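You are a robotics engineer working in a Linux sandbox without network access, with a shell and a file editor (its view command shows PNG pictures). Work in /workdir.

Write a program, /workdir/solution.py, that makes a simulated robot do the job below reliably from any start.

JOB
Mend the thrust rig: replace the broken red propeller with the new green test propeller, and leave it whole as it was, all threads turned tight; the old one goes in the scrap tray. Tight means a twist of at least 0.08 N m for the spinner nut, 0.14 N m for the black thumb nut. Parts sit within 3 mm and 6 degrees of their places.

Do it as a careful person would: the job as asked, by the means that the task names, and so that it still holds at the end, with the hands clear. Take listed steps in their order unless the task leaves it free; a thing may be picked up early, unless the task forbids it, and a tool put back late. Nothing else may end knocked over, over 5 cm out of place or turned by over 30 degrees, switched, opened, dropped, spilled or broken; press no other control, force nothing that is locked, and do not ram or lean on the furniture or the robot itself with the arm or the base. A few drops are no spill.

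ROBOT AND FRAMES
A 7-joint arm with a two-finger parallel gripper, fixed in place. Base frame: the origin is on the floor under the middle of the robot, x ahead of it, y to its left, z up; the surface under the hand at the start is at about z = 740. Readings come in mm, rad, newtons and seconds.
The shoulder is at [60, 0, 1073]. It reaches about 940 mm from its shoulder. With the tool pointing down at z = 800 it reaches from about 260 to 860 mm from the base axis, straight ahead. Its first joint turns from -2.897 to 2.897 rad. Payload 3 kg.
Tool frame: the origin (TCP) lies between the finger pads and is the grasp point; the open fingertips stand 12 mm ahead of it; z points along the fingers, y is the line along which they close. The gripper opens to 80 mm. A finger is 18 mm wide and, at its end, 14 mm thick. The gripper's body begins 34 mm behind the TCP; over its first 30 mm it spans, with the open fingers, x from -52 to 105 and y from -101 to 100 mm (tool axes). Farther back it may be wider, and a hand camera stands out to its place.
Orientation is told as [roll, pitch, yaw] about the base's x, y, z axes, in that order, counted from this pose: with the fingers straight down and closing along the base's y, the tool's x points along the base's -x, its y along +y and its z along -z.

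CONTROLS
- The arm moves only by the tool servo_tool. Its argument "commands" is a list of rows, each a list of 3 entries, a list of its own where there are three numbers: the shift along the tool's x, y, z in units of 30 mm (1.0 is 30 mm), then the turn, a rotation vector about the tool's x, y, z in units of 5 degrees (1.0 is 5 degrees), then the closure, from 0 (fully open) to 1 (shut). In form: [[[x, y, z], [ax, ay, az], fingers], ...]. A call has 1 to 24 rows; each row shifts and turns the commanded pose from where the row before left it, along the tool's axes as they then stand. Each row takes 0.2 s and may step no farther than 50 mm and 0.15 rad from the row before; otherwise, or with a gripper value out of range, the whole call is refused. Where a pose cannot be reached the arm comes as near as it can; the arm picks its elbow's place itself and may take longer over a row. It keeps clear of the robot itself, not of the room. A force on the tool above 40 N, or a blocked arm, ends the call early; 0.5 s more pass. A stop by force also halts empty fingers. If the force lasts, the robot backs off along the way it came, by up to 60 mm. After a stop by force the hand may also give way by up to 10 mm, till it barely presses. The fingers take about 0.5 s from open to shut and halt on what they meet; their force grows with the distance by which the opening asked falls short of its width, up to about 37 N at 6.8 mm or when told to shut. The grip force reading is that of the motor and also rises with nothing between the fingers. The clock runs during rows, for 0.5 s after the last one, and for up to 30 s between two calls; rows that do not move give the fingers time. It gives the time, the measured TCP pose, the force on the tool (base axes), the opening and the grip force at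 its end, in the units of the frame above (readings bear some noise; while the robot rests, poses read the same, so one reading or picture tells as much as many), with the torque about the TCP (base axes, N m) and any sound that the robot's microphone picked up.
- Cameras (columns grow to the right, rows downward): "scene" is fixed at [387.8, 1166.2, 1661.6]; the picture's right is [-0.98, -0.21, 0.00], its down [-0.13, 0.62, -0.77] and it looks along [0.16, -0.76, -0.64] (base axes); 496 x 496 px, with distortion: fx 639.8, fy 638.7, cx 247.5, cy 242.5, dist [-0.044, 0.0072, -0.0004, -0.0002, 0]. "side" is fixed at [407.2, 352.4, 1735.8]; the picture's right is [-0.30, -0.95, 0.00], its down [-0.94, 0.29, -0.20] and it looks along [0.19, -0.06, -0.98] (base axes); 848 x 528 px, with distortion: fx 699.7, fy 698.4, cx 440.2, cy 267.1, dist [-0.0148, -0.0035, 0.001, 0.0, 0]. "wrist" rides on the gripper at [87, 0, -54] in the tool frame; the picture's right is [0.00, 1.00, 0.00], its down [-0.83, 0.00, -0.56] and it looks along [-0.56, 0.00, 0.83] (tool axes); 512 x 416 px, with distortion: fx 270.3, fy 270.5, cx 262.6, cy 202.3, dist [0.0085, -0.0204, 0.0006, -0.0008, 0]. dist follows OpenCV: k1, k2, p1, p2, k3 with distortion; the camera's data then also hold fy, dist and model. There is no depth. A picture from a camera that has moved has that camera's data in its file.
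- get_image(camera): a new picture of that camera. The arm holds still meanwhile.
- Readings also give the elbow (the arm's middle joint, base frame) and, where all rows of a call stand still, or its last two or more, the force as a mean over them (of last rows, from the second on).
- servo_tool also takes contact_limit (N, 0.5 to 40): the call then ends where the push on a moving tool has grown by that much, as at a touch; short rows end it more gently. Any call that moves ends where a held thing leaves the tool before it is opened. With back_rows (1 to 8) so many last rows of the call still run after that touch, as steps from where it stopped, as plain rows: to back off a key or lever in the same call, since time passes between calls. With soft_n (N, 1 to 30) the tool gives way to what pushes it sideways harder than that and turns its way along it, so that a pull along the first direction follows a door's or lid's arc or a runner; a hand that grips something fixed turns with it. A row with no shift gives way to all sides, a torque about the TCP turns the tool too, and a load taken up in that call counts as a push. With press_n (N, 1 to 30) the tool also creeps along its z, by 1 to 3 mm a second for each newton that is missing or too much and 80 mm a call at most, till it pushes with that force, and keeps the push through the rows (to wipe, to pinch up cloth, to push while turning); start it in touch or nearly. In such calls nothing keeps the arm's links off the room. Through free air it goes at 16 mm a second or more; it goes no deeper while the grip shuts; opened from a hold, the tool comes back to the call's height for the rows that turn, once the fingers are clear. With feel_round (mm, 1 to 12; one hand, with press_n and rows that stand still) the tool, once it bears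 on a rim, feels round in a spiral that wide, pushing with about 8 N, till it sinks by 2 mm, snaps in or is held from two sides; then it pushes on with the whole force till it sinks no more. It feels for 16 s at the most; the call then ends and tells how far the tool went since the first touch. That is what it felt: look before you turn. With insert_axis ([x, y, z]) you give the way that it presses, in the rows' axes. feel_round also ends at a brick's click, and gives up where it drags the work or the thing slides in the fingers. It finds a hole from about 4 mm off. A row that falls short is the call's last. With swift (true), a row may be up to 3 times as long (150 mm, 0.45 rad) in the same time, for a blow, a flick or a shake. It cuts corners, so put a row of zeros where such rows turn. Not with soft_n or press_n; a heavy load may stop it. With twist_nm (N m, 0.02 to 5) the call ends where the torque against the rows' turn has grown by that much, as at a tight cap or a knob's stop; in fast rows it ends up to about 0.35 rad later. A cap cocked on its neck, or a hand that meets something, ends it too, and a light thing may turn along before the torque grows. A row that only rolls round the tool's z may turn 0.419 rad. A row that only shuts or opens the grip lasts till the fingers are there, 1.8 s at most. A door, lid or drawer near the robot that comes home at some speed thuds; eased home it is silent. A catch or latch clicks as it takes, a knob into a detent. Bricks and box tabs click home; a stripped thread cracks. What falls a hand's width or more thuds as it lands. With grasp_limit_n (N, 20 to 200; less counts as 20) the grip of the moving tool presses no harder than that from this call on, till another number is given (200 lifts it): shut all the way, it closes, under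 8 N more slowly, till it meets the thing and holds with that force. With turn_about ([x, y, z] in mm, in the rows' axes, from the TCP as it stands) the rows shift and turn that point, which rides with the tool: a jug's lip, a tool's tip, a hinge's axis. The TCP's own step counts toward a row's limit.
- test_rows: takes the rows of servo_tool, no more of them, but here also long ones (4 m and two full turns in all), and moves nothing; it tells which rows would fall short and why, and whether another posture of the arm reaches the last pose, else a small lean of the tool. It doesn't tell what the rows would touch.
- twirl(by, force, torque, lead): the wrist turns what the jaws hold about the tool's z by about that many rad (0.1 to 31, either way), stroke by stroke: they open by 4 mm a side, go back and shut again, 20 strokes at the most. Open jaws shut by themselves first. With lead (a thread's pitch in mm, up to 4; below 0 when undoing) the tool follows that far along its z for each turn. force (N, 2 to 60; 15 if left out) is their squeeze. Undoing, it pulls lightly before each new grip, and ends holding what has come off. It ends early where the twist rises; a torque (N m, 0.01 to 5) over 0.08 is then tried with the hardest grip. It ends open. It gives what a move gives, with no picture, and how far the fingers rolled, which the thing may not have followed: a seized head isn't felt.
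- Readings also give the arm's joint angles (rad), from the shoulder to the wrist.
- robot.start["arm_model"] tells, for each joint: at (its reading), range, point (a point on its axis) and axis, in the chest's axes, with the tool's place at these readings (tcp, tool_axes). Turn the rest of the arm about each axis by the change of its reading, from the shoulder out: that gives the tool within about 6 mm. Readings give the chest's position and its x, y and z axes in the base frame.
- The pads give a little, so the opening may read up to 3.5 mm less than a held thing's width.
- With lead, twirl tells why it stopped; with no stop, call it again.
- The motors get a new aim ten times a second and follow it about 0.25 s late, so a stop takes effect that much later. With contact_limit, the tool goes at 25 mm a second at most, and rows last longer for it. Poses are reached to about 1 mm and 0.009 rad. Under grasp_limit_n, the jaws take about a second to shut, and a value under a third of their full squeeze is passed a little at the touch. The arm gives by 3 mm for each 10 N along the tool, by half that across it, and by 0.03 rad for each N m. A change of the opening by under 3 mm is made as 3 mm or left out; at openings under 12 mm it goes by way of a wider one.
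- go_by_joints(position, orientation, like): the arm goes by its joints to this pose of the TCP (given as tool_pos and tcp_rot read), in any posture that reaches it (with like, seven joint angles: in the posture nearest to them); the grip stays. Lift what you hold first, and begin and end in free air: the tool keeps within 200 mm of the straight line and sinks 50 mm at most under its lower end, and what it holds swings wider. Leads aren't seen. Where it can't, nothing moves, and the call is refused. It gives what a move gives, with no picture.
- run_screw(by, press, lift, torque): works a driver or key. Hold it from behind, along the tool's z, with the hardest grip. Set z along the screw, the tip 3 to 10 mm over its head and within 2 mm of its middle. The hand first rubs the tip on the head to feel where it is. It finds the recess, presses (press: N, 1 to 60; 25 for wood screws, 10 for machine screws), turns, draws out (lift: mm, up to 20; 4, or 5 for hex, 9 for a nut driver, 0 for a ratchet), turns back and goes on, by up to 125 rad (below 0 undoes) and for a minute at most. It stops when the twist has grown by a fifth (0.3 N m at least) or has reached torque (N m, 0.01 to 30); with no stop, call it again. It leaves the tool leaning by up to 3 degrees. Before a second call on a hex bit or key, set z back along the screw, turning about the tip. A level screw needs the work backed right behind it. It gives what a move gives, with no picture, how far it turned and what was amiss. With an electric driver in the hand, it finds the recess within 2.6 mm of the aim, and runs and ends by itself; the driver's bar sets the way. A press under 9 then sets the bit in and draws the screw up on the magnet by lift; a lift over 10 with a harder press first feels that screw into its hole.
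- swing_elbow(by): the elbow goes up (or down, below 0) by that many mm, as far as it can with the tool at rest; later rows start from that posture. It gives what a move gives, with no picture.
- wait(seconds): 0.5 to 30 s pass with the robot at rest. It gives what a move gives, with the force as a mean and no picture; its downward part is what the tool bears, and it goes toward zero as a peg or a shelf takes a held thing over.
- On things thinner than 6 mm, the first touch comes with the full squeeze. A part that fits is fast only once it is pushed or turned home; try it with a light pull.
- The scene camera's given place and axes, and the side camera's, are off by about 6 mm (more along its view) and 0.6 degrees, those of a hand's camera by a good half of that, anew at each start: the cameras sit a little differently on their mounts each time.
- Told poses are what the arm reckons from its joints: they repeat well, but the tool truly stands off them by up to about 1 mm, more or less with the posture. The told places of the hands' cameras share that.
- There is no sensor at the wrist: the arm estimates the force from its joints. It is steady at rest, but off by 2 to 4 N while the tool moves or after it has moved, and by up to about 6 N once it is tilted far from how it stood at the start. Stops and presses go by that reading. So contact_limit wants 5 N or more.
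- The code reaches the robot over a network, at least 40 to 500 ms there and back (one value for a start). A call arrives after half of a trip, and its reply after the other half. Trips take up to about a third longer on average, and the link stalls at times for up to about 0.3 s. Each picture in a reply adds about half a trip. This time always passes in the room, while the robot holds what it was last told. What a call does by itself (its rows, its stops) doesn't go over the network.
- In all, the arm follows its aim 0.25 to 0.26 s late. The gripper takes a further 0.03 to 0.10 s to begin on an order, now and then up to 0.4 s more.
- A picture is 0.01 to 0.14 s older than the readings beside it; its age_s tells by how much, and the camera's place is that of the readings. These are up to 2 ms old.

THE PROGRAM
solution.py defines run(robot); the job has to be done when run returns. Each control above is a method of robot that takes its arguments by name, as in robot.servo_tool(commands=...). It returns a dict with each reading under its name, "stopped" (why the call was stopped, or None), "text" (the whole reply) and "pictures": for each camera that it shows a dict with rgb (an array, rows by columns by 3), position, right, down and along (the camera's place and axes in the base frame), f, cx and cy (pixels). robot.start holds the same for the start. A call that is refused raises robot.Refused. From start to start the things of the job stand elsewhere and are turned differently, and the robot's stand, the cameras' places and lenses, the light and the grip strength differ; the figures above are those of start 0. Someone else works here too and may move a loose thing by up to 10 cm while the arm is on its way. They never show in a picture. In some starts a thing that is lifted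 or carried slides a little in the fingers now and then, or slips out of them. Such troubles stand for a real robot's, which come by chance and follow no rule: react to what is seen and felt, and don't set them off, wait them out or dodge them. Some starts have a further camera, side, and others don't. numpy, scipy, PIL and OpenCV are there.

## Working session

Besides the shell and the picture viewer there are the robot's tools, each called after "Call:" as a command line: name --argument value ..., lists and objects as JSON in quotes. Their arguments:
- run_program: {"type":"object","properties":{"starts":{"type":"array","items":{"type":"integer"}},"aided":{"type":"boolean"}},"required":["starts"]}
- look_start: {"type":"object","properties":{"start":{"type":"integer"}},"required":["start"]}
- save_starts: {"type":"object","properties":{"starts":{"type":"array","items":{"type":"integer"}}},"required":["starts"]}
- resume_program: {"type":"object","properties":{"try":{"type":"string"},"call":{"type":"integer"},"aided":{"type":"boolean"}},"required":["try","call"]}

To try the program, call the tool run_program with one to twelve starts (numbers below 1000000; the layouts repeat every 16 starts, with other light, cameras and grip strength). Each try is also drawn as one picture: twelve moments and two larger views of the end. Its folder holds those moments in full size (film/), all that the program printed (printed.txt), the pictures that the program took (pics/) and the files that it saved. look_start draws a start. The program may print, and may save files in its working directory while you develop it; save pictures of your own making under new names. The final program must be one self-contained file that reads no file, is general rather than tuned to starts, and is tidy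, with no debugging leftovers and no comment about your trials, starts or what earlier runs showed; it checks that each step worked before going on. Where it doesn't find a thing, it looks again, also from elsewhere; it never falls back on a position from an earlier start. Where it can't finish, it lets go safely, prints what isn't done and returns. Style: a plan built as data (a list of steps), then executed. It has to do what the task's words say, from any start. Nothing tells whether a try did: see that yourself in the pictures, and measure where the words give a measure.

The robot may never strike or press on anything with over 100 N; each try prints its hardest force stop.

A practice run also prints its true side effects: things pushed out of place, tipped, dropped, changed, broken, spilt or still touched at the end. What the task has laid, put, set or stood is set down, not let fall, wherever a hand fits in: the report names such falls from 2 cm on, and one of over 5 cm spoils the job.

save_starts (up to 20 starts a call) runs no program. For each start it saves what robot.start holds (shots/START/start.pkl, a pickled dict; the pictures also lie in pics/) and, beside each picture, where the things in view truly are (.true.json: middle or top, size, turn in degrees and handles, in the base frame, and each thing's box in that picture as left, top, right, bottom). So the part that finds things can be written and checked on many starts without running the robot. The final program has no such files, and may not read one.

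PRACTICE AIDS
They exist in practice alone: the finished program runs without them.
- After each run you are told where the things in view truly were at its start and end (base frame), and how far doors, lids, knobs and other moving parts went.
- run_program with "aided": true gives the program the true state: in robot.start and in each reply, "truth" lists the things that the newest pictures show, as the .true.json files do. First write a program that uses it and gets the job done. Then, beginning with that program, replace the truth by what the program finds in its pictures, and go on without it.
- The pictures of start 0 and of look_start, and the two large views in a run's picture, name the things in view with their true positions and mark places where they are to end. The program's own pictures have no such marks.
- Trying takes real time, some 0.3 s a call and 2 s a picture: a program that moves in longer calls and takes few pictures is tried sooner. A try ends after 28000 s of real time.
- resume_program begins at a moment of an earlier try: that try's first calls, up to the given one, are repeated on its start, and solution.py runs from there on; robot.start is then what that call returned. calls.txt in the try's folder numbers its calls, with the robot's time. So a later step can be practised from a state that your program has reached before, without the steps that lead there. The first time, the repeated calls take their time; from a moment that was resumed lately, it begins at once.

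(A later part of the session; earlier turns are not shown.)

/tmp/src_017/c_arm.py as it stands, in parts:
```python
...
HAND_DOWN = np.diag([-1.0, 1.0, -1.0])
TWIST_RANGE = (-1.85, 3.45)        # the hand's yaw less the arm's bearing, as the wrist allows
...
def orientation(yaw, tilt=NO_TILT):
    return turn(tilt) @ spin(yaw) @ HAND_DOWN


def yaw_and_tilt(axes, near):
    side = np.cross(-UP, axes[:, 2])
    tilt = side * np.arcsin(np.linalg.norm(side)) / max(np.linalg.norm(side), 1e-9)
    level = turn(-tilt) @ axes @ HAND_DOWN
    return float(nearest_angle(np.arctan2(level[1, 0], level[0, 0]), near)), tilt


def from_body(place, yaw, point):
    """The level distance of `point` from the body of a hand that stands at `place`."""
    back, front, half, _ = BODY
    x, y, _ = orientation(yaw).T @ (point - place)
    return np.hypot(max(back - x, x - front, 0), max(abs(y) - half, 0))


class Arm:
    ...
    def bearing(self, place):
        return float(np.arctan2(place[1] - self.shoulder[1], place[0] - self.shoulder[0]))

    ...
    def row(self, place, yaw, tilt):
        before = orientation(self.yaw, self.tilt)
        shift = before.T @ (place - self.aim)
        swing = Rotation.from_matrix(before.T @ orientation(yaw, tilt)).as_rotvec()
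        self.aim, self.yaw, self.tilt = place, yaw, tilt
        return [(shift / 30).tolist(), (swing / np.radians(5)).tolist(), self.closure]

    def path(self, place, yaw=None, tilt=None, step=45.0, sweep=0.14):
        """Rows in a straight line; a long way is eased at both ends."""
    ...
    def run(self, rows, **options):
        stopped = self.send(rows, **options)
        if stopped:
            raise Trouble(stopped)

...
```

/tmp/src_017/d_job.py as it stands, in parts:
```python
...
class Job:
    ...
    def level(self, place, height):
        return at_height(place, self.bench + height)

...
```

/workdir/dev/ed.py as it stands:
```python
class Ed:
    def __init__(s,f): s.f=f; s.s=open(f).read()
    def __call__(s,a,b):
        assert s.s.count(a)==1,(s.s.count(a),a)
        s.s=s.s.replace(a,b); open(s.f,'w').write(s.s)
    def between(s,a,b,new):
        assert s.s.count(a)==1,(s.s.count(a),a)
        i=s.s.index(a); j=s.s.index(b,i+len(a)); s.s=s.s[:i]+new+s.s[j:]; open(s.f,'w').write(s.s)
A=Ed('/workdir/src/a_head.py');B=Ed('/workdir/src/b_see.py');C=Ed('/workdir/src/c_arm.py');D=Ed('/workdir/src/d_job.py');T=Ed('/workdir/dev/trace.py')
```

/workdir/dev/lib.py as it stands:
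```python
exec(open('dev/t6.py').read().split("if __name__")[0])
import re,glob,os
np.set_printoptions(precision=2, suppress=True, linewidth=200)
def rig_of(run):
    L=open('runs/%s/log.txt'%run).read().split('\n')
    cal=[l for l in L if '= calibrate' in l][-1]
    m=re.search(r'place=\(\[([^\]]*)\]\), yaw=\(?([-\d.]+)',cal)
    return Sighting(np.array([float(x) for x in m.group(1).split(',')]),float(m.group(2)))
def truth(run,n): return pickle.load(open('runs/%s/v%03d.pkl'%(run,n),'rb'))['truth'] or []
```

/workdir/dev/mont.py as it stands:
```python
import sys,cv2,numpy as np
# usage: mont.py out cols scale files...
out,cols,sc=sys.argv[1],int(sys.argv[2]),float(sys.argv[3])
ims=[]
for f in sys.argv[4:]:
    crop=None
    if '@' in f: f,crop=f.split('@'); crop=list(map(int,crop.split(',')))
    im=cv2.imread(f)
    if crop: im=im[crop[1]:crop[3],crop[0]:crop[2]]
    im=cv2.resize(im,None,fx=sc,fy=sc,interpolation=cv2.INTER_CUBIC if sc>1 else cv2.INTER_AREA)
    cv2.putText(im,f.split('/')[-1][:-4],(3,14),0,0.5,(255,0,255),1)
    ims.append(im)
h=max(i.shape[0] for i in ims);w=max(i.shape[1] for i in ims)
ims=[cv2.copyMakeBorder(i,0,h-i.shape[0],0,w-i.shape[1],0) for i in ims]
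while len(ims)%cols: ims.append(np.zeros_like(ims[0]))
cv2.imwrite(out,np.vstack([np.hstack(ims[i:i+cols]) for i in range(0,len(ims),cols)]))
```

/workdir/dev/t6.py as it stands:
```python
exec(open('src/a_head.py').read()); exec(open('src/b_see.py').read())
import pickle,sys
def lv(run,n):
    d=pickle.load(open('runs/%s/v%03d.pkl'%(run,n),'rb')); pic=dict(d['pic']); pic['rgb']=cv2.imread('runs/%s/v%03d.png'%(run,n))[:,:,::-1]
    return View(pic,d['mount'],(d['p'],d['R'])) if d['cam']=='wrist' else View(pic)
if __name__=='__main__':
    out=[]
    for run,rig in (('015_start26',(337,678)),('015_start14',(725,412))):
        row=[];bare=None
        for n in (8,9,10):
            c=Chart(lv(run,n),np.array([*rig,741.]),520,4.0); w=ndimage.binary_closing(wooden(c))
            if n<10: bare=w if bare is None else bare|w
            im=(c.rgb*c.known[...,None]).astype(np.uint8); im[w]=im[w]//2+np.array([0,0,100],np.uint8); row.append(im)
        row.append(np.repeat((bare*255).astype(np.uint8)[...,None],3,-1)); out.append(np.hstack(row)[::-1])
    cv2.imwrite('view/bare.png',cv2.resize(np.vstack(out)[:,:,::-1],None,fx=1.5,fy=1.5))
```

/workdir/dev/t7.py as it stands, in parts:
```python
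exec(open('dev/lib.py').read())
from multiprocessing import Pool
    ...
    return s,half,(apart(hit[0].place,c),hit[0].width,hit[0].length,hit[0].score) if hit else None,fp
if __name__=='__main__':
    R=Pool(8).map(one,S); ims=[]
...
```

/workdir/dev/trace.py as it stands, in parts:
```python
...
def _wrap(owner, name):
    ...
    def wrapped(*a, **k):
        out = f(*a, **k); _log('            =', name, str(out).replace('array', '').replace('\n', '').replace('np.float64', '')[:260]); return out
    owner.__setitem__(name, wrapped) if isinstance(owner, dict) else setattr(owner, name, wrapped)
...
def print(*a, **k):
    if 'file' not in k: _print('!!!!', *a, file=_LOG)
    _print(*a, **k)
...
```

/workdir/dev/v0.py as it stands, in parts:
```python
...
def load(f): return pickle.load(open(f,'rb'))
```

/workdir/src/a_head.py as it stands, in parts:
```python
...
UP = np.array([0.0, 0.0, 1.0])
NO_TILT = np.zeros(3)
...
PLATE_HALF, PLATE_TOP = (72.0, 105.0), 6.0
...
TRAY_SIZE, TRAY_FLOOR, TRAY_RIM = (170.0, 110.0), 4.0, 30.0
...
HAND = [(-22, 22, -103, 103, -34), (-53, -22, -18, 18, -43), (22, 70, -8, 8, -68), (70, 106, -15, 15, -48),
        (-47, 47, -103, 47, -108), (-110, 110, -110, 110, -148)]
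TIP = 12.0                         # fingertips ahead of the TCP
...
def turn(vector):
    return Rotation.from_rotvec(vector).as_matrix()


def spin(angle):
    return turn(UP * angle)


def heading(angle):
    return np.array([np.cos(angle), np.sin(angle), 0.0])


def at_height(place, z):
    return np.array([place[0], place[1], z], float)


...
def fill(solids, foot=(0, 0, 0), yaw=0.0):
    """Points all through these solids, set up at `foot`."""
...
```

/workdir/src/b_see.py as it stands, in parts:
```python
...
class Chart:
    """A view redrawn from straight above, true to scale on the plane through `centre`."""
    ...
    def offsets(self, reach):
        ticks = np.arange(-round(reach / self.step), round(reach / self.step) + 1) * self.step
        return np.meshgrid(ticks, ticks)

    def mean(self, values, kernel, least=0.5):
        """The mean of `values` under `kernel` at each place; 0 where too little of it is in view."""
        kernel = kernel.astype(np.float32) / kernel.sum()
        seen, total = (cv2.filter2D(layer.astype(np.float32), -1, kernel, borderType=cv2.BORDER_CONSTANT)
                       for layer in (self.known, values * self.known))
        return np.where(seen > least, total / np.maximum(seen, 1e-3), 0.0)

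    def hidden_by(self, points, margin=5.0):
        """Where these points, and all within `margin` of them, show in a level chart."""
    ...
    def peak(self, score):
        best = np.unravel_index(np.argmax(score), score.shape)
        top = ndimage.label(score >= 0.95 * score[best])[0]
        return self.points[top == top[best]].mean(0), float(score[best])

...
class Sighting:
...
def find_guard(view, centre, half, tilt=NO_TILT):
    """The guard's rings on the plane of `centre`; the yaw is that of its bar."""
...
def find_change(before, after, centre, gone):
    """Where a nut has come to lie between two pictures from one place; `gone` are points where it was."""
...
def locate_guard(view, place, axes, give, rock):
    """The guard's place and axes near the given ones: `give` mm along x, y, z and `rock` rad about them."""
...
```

```bash
cd /workdir; mkdir -p /tmp/src_pre4; cp src/* /tmp/src_pre4/; cat > /tmp/e4.py <<'EOF'
exec(open('dev/ed.py').read())
A('''TRAY_WALLS = ([(side * TRAY_SIZE[0] / 2, 0, 0, TRAY_SIZE[1] / 2, 2, 0, TRAY_RIM) for side in (1, -1)]
              + [(0, side * TRAY_SIZE[1] / 2, TRAY_SIZE[0] / 2, 0, 2, 0, TRAY_RIM) for side in (1, -1)])
''','''TRAY = ([(0, 0, TRAY_SIZE[0] / 2, TRAY_SIZE[1] / 2, 0, 0, TRAY_FLOOR)]
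        + [(side * TRAY_SIZE[0] / 2, 0, 0, TRAY_SIZE[1] / 2, 2, 0, TRAY_RIM) for side in (1, -1)]
        + [(0, side * TRAY_SIZE[1] / 2, TRAY_SIZE[0] / 2, 0, 2, 0, TRAY_RIM) for side in (1, -1)])
CLUTTER = 38.0                     # the height allowed for whatever else lies on the bench
''')
A("PLATE_HALF, PLATE_TOP = (72.0, 105.0), 6.0\n","PLATE_TOP = 6.0\n")
A("(0, 0, *PLATE_HALF, 0, 0, PLATE_TOP)","(0, 0, 72, 105, 0, 0, PLATE_TOP)")
A("# Upright solids: the middle's x and y, half length, half width, rounding, bottom, top. The rig's x points to its back.",
  "# Upright solids: x and y of the middle, half length, half width, rounding, bottom, top. The rig's x points back.")
A('''def nearest_angle(''','''def distances(points, place):
    return np.hypot(points[..., 0] - place[0], points[..., 1] - place[1])


def direction(vector):
    return float(np.arctan2(vector[1], vector[0]))


def nearest_angle(''')
B("    tilt: np.ndarray = None\n","    tilt: np.ndarray = None\n    eye: np.ndarray = None\n")
B("float(np.arctan2(major[1], major[0]))","direction(major)")
B("np.hypot(*(chart.points - rig)[..., :2].transpose(2, 0, 1)) > 140","distances(chart.points, rig) > 140")
B("rise[np.hypot(*(chart.points - centre)[..., :2].transpose(2, 0, 1)) > half] = 0","rise[distances(chart.points, centre) > half] = 0")
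B('''    off = chart.points - place
    near = (np.hypot(off[..., 0], off[..., 1]) < 62) & (np.hypot(off[..., 0], off[..., 1]) > 24) & chart.known
''','''    off = (chart.points - place) @ turn(tilt)
    near = (np.abs(np.linalg.norm(off, axis=-1) - 43) < 19) & chart.known
''')
B.between("def find_change(","# ---------------------------------------------------------------- fitting",'''def find_changes(before, after, centre, ignored):
    """Where a nut may have come to lie between two pictures from one place, apart from the points `ignored`."""
    old, new = (Chart(view, centre, 380, 1.25) for view in (before, after))
    known = old.known & new.known & ~new.hidden_by(ignored, 10)
    was, now = (np.log(ndimage.gaussian_filter(chart.rgb, (0.8, 0.8, 0)) + 20) for chart in (old, new))
    now -= np.median((now - was)[known], axis=0)
    low, high = ndimage.minimum_filter(was, (5, 5, 1)), ndimage.maximum_filter(was, (5, 5, 1))
    change = np.clip(np.maximum(low - now, now - high).max(-1), 0, 0.4) * known
    radius = np.hypot(*new.offsets(32))
    lone = new.mean(change, radius < 10) - 3 * new.mean(change, (radius > 20) & (radius < 32), 0.2)
    found = []
    while len(found) < 3 and lone.max() > 0.07:
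        place, score = new.peak(lone)
        found.append(Sighting(place, score=score, eye=after.eye))
        lone[distances(new.points, place) < 30] = 0
    return found


''')
B.s=B.s.rstrip('\n')+'''


def find_leaning_guard(view, centre, out):
    """The guard at any height over `centre`, level or on a slant that falls roughly along the bearing `out`."""
    tilts = [NO_TILT] + [np.cross(UP, heading(out + aside)) * slant
                         for slant in np.arange(0.15, 0.8, 0.15) for aside in (-0.9, 0, 0.9)]
    rough = [find_guard(view, centre + UP * height, 110, tilt) for height in range(3, 130, 18) for tilt in tilts]
    fits = [locate_guard(view, seen.place - UP * 3, turn(seen.tilt) @ spin(seen.yaw), [10, 10, 10], [0.2, 0.2, 0.2])
            for seen in sorted(filter(None, rough), key=lambda seen: -seen.score)[:4]]
    place, axes, share = max(fits, key=lambda fit: fit[2], default=(None, None, 0.0))
    if share < 0.3:
        return None
    yaw, tilt = yaw_and_tilt(axes @ HAND_DOWN, 0.0)
    return Sighting(place + UP * 3, yaw, share, tilt=tilt)


'''
open(B.f,'w').write(B.s)

C.between("def from_body(","class Arm:",'''def pitched(yaw, pitch):
    """The tilt that keeps the jaws level; above 0, the fingers point ahead and the camera dips."""
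    return np.cross(heading(yaw), UP) * pitch


def hover(tilt):
    """The height of the TCP at which the fingertips just clear a level surface."""
    angle = np.linalg.norm(tilt)
    return (TIP + 1.5) * np.cos(angle) + 9 * np.sin(angle)


def hand_gaps(points, place, yaw, tilt, opening):
    """How near each piece of the hand comes to the points, at this pose and on its way there along its own axis."""
    fingers = [(-wide, wide, *sorted((side * opening / 2, side * (opening / 2 + thick))), front)
               for wide, thick, front in ((9.5, 14.5, TIP), (11, 27, -8)) for side in (1, -1)]
    x, y, z = ((points - place) @ orientation(yaw, tilt)).T
    return np.sqrt([np.min((x - x.clip(left, right)) ** 2 + (y - y.clip(low, high)) ** 2 + (z - front).clip(0) ** 2,
                           initial=1e4) for left, right, low, high, front in HAND + fingers])


''')
C("    return float(nearest_angle(np.arctan2(level[1, 0], level[0, 0]), near)), tilt","    return float(nearest_angle(direction(level[:, 0]), near)), tilt")
C.between("    def bearing(self, place):","    def row(",'''    def bearing(self, place):
        return direction(place - self.shoulder)

    def can_turn(self, place, yaw):
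        return TWIST_RANGE[0] <= yaw - self.bearing(place) <= TWIST_RANGE[1]

    def reaches(self, place, tilt):
        wrist = place + turn(tilt) @ (207 * UP - 88 * heading(self.bearing(place)))
        return np.linalg.norm(wrist - self.shoulder) <= self.span

    def lean(self, place):
        """The least outward tilt of the hand that brings `place` within reach."""
        for angle in np.radians(np.arange(0, 25, 0.25)):
            tilt = pitched(self.bearing(place), angle)
            if self.reaches(place, tilt):
                break
        return tilt

''')
C('''    def measured(self):''','''    @property
    def empty(self):
        return self.opening < 1.5

    def measured(self):''')
C('''    def roll(self, yaw, rise=0.0, sweep=0.41):
        """Rows that turn the hand about its own axis."""
        return self.path(self.aim + turn(self.tilt) @ UP * rise, yaw, step=1.0, sweep=sweep)
''','''    def back(self, by):
        """The place that far back along the hand's own axis."""
        return self.aim + turn(self.tilt) @ UP * by

    def roll(self, yaw, rise=0.0, sweep=0.41):
        """Rows that turn the hand about its own axis."""
        return self.path(self.back(rise), yaw, step=1.0, sweep=sweep)
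''')
EOF
python /tmp/e4.py && cat > dev/t8.py <<'EOF'
exec(open('dev/lib.py').read()); exec(open('src/c_arm.py').read())
import time
from multiprocessing import Pool
def one(run):
    L=open('runs/%s/log.txt'%run).read().split('\n'); rig=rig_of(run); out=[]
    away=nearest_angle(rig.yaw+np.pi/2,np.arctan2(rig.place[1],rig.place[0]-60),np.pi)
    ov=[int(l.split()[2][1:]) for l in L if 'look<overview' in l]
    names=[(l.split()[1:-3]) for l in L if l.startswith('DROPAT')]
    foot=at_height(rig.place,rig.place[2]-99); loc=lambda p:(spin(-away)@(np.array(p,float)-foot)).round()
    for l0,l1 in zip(L,L[1:]):
        pass
    idx=[i for i,l in enumerate(L) if l.startswith('DROPAT')]
    for i in idx:
        name=' '.join(L[i].split()[1:-3])
        b=[int(l.split()[2][1:]) for l in L[:i] if 'look<overview' in l][-1]; a=[int(l.split()[2][1:]) for l in L[i:] if 'look<overview' in l][0]
        T0,T1=truth(run,b),truth(run,a)+truth(run,a+1)
        if 'nut' in name:
            key=name.split()[-2]
            ign=np.concatenate([fill([(0,0,0,0,10,0,21)],np.array(t['centre'])-UP*10) for t in T0 if 'nut' in t['name']])
            f=find_changes(lv(run,b),lv(run,a),foot+UP*10,ign)
            new=[t for t in T1 if key in t['name'] and all(np.linalg.norm(np.array(t['centre'])-u['centre'])>5 for u in T0 if key in u['name'])]
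            out.append('%s %s true %s found %s'%(run[4:],name[:7],sorted(set(str(loc(t['centre'])) for t in new)),[(loc(o.place)[:2],round(o.score,2)) for o in f]))
        elif name=='guard':
            t=[t for t in T1 if 'guard' in t['name']][0]; t0=time.time()
            s=find_leaning_guard(lv(run,a),foot-heading(away)*70,away+np.pi)
            out.append('%s GUARD true %s tilt %s yaw %s found %s %.1fs'%(run[4:],loc(t['centre']),t['tilt'],t['yaw'],s and (loc(s.place+turn(s.tilt)@UP*11-UP*3),np.degrees(s.tilt).round(),round(np.degrees(s.yaw)),round(s.score,2)),time.time()-t0))
    return out
if __name__=='__main__':
    for o in Pool(5).map(one,sorted(r[5:] for r in glob.glob('runs/020_*'))): print('\n'.join(o).replace('array','').replace('np.float64',''))
EOF
python dev/t8.py
```

```text
start0 near th true ['[-169. -444.    5.]'] found []
start0 far thu true ['[-45. 142.   5.]'] found [(([-47., 137.]), 0.36)]
start0 spinner true ['[-52.  -0.  17.]'] found [(([-48.,  -3.]), 0.24)]
start0 GUARD true [-88.  10.  23.] tilt 11 yaw -97.0 found (([-89.,  11.,  24.]), ([-5., -9.,  0.]), 83, (0.65)) 11.8s
start1 near th true ['[ 345. -521. -731.]'] found []
start1 far thu true ['[ -8. 191.   9.]'] found [(([ -9., 190.]), 0.2)]
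start1 spinner true ['[-150.  103.    7.]'] found [(([-149.,   98.]), 0.27)]
start1 GUARD true [-79.   1.  41.] tilt 28 yaw -93.0 found None 10.4s
start12 near th true ['[   3. -126.    5.]'] found [(([   0., -123.]), 0.34)]
start12 far thu true ['[-62. 112.   8.]'] found [(([-61., 111.]), 0.38)]
start12 spinner true ['[-68.  -3.  17.]'] found [(([-64.,  -5.]), 0.27)]
start12 GUARD true [-77.   2.  42.] tilt 29 yaw -88.0 found None 10.5s
start13 near th true ['[ -56. -223.    5.]'] found [(([ -59., -213.]), 0.35)]
start13 far thu true ['[-44. 144.   5.]'] found [(([-46., 139.]), 0.36)]
start13 spinner true ['[-16.  19.  15.]'] found [(([-10.,  22.]), 0.35)]
start13 GUARD true [-84. -11.  34.] tilt 21 yaw -82.0 found (([-84., -11.,  35.]), ([  3., -20.,   0.]), 97, (0.61)) 11.7s
start14 near th true ['[ -59. -275.    5.]'] found []
start14 far thu true ['[-22.  88.  13.]'] found [(([-21.,  88.]), 0.35)]
start14 spinner true ['[-184.  -20.    7.]'] found [(([-181.,  -19.]), 0.29)]
start14 GUARD true [-93.  11.  23.] tilt 11 yaw -88.0 found (([-93.,  11.,  25.]), ([ -1., -10.,   0.]), 93, (0.6)) 11.9s
start26 near th true ['[  42. -225.    5.]'] found [(([  36., -222.]), 0.36)]
start26 far thu true ['[-36. 191.   5.]'] found [(([-39., 183.]), 0.36)]
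start26 spinner true ['[-86.  -8.   9.]'] found [(([-90., -11.]), 0.21)]
start26 GUARD true [-57.  -9.  42.] tilt 29 yaw -51.0 found (([-57., -10.,  43.]), ([ 24., -16.,   0.]), 127, (0.84)) 11.6s
start3 near th true ['[-319. -322.    9.]'] found []
start3 far thu true ['[ -2. 124.   5.]'] found [(([ -7., 119.]), 0.38)]
start3 spinner true ['[-71.   2.  17.]'] found [(([-67.,  -1.]), 0.24)]
start3 GUARD true [-85.  10.  34.] tilt 21 yaw -94.0 found None 11.4s
start5 near th true ['[ -11. -303.    5.]'] found []
start5 far thu true ['[-75. 115.   9.]'] found [(([-76., 112.]), 0.38), (([-15., 197.]), 0.09)]
start5 spinner true ['[-151.  -19.    7.]'] found [(([-148.,  -19.]), 0.23)]
start5 GUARD true [-57.  -3.  42.] tilt 29 yaw -107.0 found (([-58.,  -4.,  43.]), ([  4., -29.,   0.]), 71, (0.51)) 10.3s
start6 near th true ['[ -32. -408.    5.]'] found []
start6 far thu true ['[-39. 185.   5.]'] found [(([-42., 179.]), 0.36)]
start6 spinner true ['[-81.  39.   8.]'] found [(([ 38., -26.]), 0.26), (([-84.,  36.]), 0.22), (([ 2., 28.]), 0.21)]
start6 GUARD true [-127.    7.   18.] tilt 7 yaw -84.0 found (([-127.,    8.,   19.]), ([ 1., -7.,  0.]), 96, (0.61)) 11.1s
start9 near th true ['[ -42. -323.    5.]'] found []
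start9 far thu true ['[-83. 163.   5.]'] found [(([-85., 158.]), 0.38)]
start9 spinner true ['[-53.   0.  17.]'] found [(([-48.,  -2.]), 0.23)]
start9 GUARD true [-118.    0.   25.] tilt 12 yaw -90.0 found (([-119.,    1.,   26.]), ([ -0., -12.,   0.]), 90, (0.6)) 10.4s
```

```bash
cd /workdir; for s in 1 12 3; do grep 'look<overview' runs/020_start$s/log.txt | tail -1 | awk -v s=$s '{print "runs/020_start"s"/"$3".png"}'; done > /tmp/f; grep 'look<overview' runs/020_start6/log.txt | sed -n '5,6p' | awk '{print "runs/020_start6/"$3".png"}' >> /tmp/f; python dev/mont.py view/a.png 3 0.8 $(cat /tmp/f); nproc
```

```text
2
```

View /workdir/view/a.png

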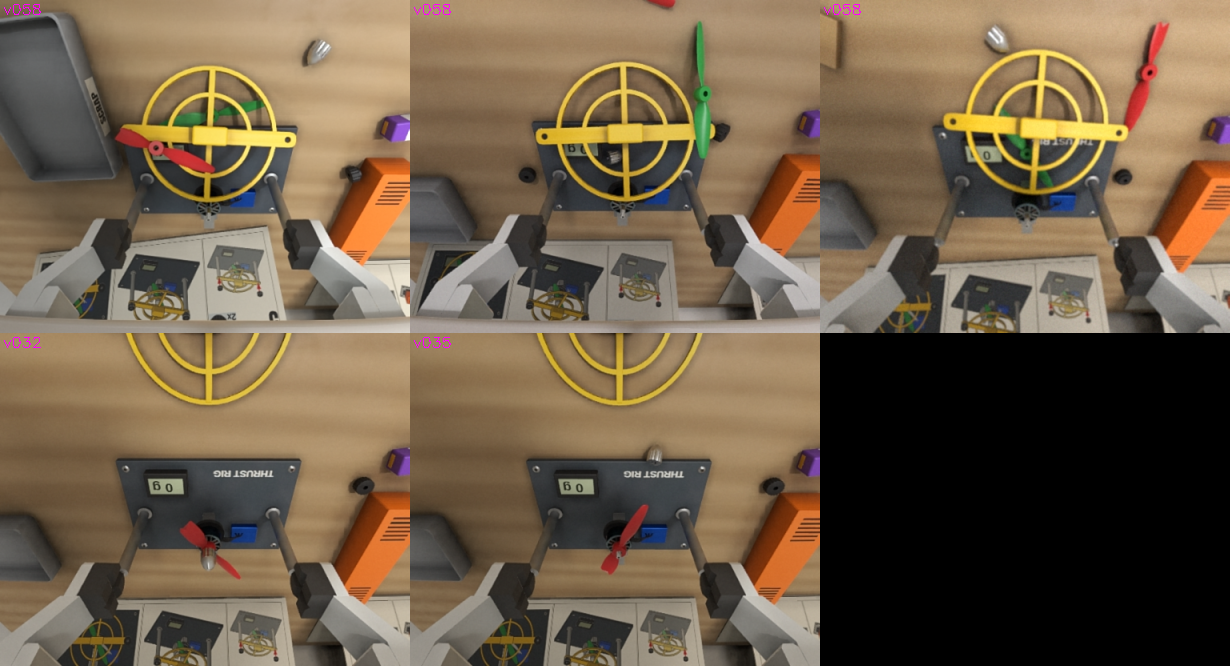

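```bash
cd /workdir; cat > /tmp/d1.py <<'EOF'
exec(open('dev/lib.py').read()); exec(open('src/c_arm.py').read())
import time
for run in ('020_start1','020_start3'):
    rig=rig_of(run); away=nearest_angle(rig.yaw+np.pi/2,np.arctan2(rig.place[1],rig.place[0]-60),np.pi)
    foot=at_height(rig.place,rig.place[2]-99); loc=lambda p:(spin(-away)@(np.array(p,float)-foot)).round()
    view=lv(run,58); centre=foot-heading(away)*70; out=away+np.pi; t0=time.time()
    tilts = [NO_TILT] + [np.cross(UP, heading(out + aside)) * slant for slant in np.arange(0.15, 0.8, 0.15) for aside in (-0.9, 0, 0.9)]
    rough = [find_guard(view, centre + UP * height, 110, tilt) for height in range(3, 130, 18) for tilt in tilts]
    print(time.time()-t0)
    for s in sorted(filter(None,rough),key=lambda s:-s.score)[:8]:
        t0=time.time()
        p,a,sh=locate_guard(view, s.place - UP * 3, turn(s.tilt) @ spin(s.yaw), [10, 10, 10], [0.2, 0.2, 0.2])
        print(loc(s.place),np.degrees(s.tilt).round(),round(np.degrees(s.yaw)),round(s.score,2),'->',loc(p),np.degrees(yaw_and_tilt(a@HAND_DOWN,0)[1]).round(),round(sh,2),round(time.time()-t0,2))
EOF
python /tmp/d1.py
for d in runs/017_*; do python - $d <<'EOF'
import sys,pickle,glob
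d=sys.argv[1]; r=[];g=[]
for f in sorted(glob.glob(d+'/v*.pkl')):
    for t in pickle.load(open(f,'rb'))['truth'] or []:
        if 'centre' in t and 'red' in t['name'] and t['centre'][2]>800 and t['centre'][2]<815: r.append(t['yaw'])
        if 'centre' in t and 'green' in t['name'] and 800<t['centre'][2]<815: g.append(t['yaw'])
print(d,r[:1],r[-1:],g[:1],g[-1:])
EOF
done
```

```text
3.9497857093811035
[-77.  -0.  34.] [ -0. -34.   0.] 86 0.35 -> [-74.   1.  32.] [ -2. -28.   0.] 0.26 0.09
[-75.  -0.  36.] [ -0. -26.   0.] 86 0.35 -> [-74.   1.  32.] [ -2. -28.   0.] 0.26 0.05
[-74.   1.  38.] [ -0. -17.   0.] 84 0.34 -> [-74.   1.  32.] [ -2. -28.   0.] 0.26 0.06
[-77.  -0.  32.] [ -0. -43.   0.] 88 0.3 -> [-74.   1.  32.] [ -1. -28.   0.] 0.28 0.05
[-72.  -0.  39.] [-0. -9.  0.] 82 0.3 -> [-74.   1.  32.] [ -2. -28.   0.] 0.25 0.05
[-74.   4.  36.] [-20. -16.   0.] 78 0.28 -> [-74.   1.  32.] [ -3. -28.   0.] 0.24 0.04
[-72.   3.  38.] [-14. -11.   0.] 76 0.27 -> [-74.   1.  32.] [ -3. -27.   0.] 0.26 0.04
[-72.  -3.  38.] [ 13. -11.   0.] 90 0.26 -> [-74.   1.  32.] [ -2. -28.   0.] 0.26 0.05
4.27758526802063
[-87.   9.  28.] [ -0. -34.   0.] 88 0.37 -> [-82.  10.  26.] [ -2. -19.   0.] 0.29 0.06
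[-84.  10.  37.] [-0. -9.  0.] 84 0.33 -> [-82.  11.  27.] [ -3. -17.   0.] 0.28 0.05
[-83.  13.  33.] [-13. -11.   0.] 82 0.33 -> [-82.  11.  27.] [ -3. -17.   0.] 0.28 0.05
[-86.  10.  31.] [ -0. -26.   0.] 86 0.32 -> [-82.  11.  26.] [ -2. -18.   0.] 0.29 0.05
[-83.  12.  36.] [-7. -5.  0.] 82 0.3 -> [-82.  11.  27.] [ -3. -17.   0.] 0.29 0.05
[-83.  14.  30.] [-20. -16.   0.] 80 0.3 -> [-82.  11.  26.] [ -3. -18.   0.] 0.29 0.05
[-84.   7.  39.] [ 7. -5.  0.] 86 0.3 -> [-82.  11.  27.] [ -2. -17.   0.] 0.3 0.05
[-76.   8.  19.] [ -0. -17.   0.] 84 0.3 -> [-82.  10.  25.] [ -2. -19.   0.] 0.3 0.05
runs/017_start10 [-100.0] [-100.0] [-100.0] [-100.0]
runs/017_start11 [-145.0] [-145.0] [-153.0] [-145.0]
runs/017_start15 [-100.0] [-100.0] [-100.0] [-100.0]
runs/017_start2 [-145.0] [-145.0] [-156.0] [-145.0]
runs/017_start20 [-145.0] [-145.0] [-145.0] [-145.0]
runs/017_start21 [-145.0] [-145.0] [-145.0] [-145.0]
runs/017_start22 [-145.0] [-145.0] [] []
runs/017_start23 [-145.0] [-145.0] [-145.0] [-145.0]
runs/017_start27 [-145.0] [-145.0] [-145.0] [-145.0]
runs/017_start4 [-145.0] [-145.0] [-145.0] [-145.0]
runs/017_start7 [-145.0] [-145.0] [-145.0] [-145.0]
runs/017_start8 [-100.0] [-100.0] [-100.0] [-100.0]
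```

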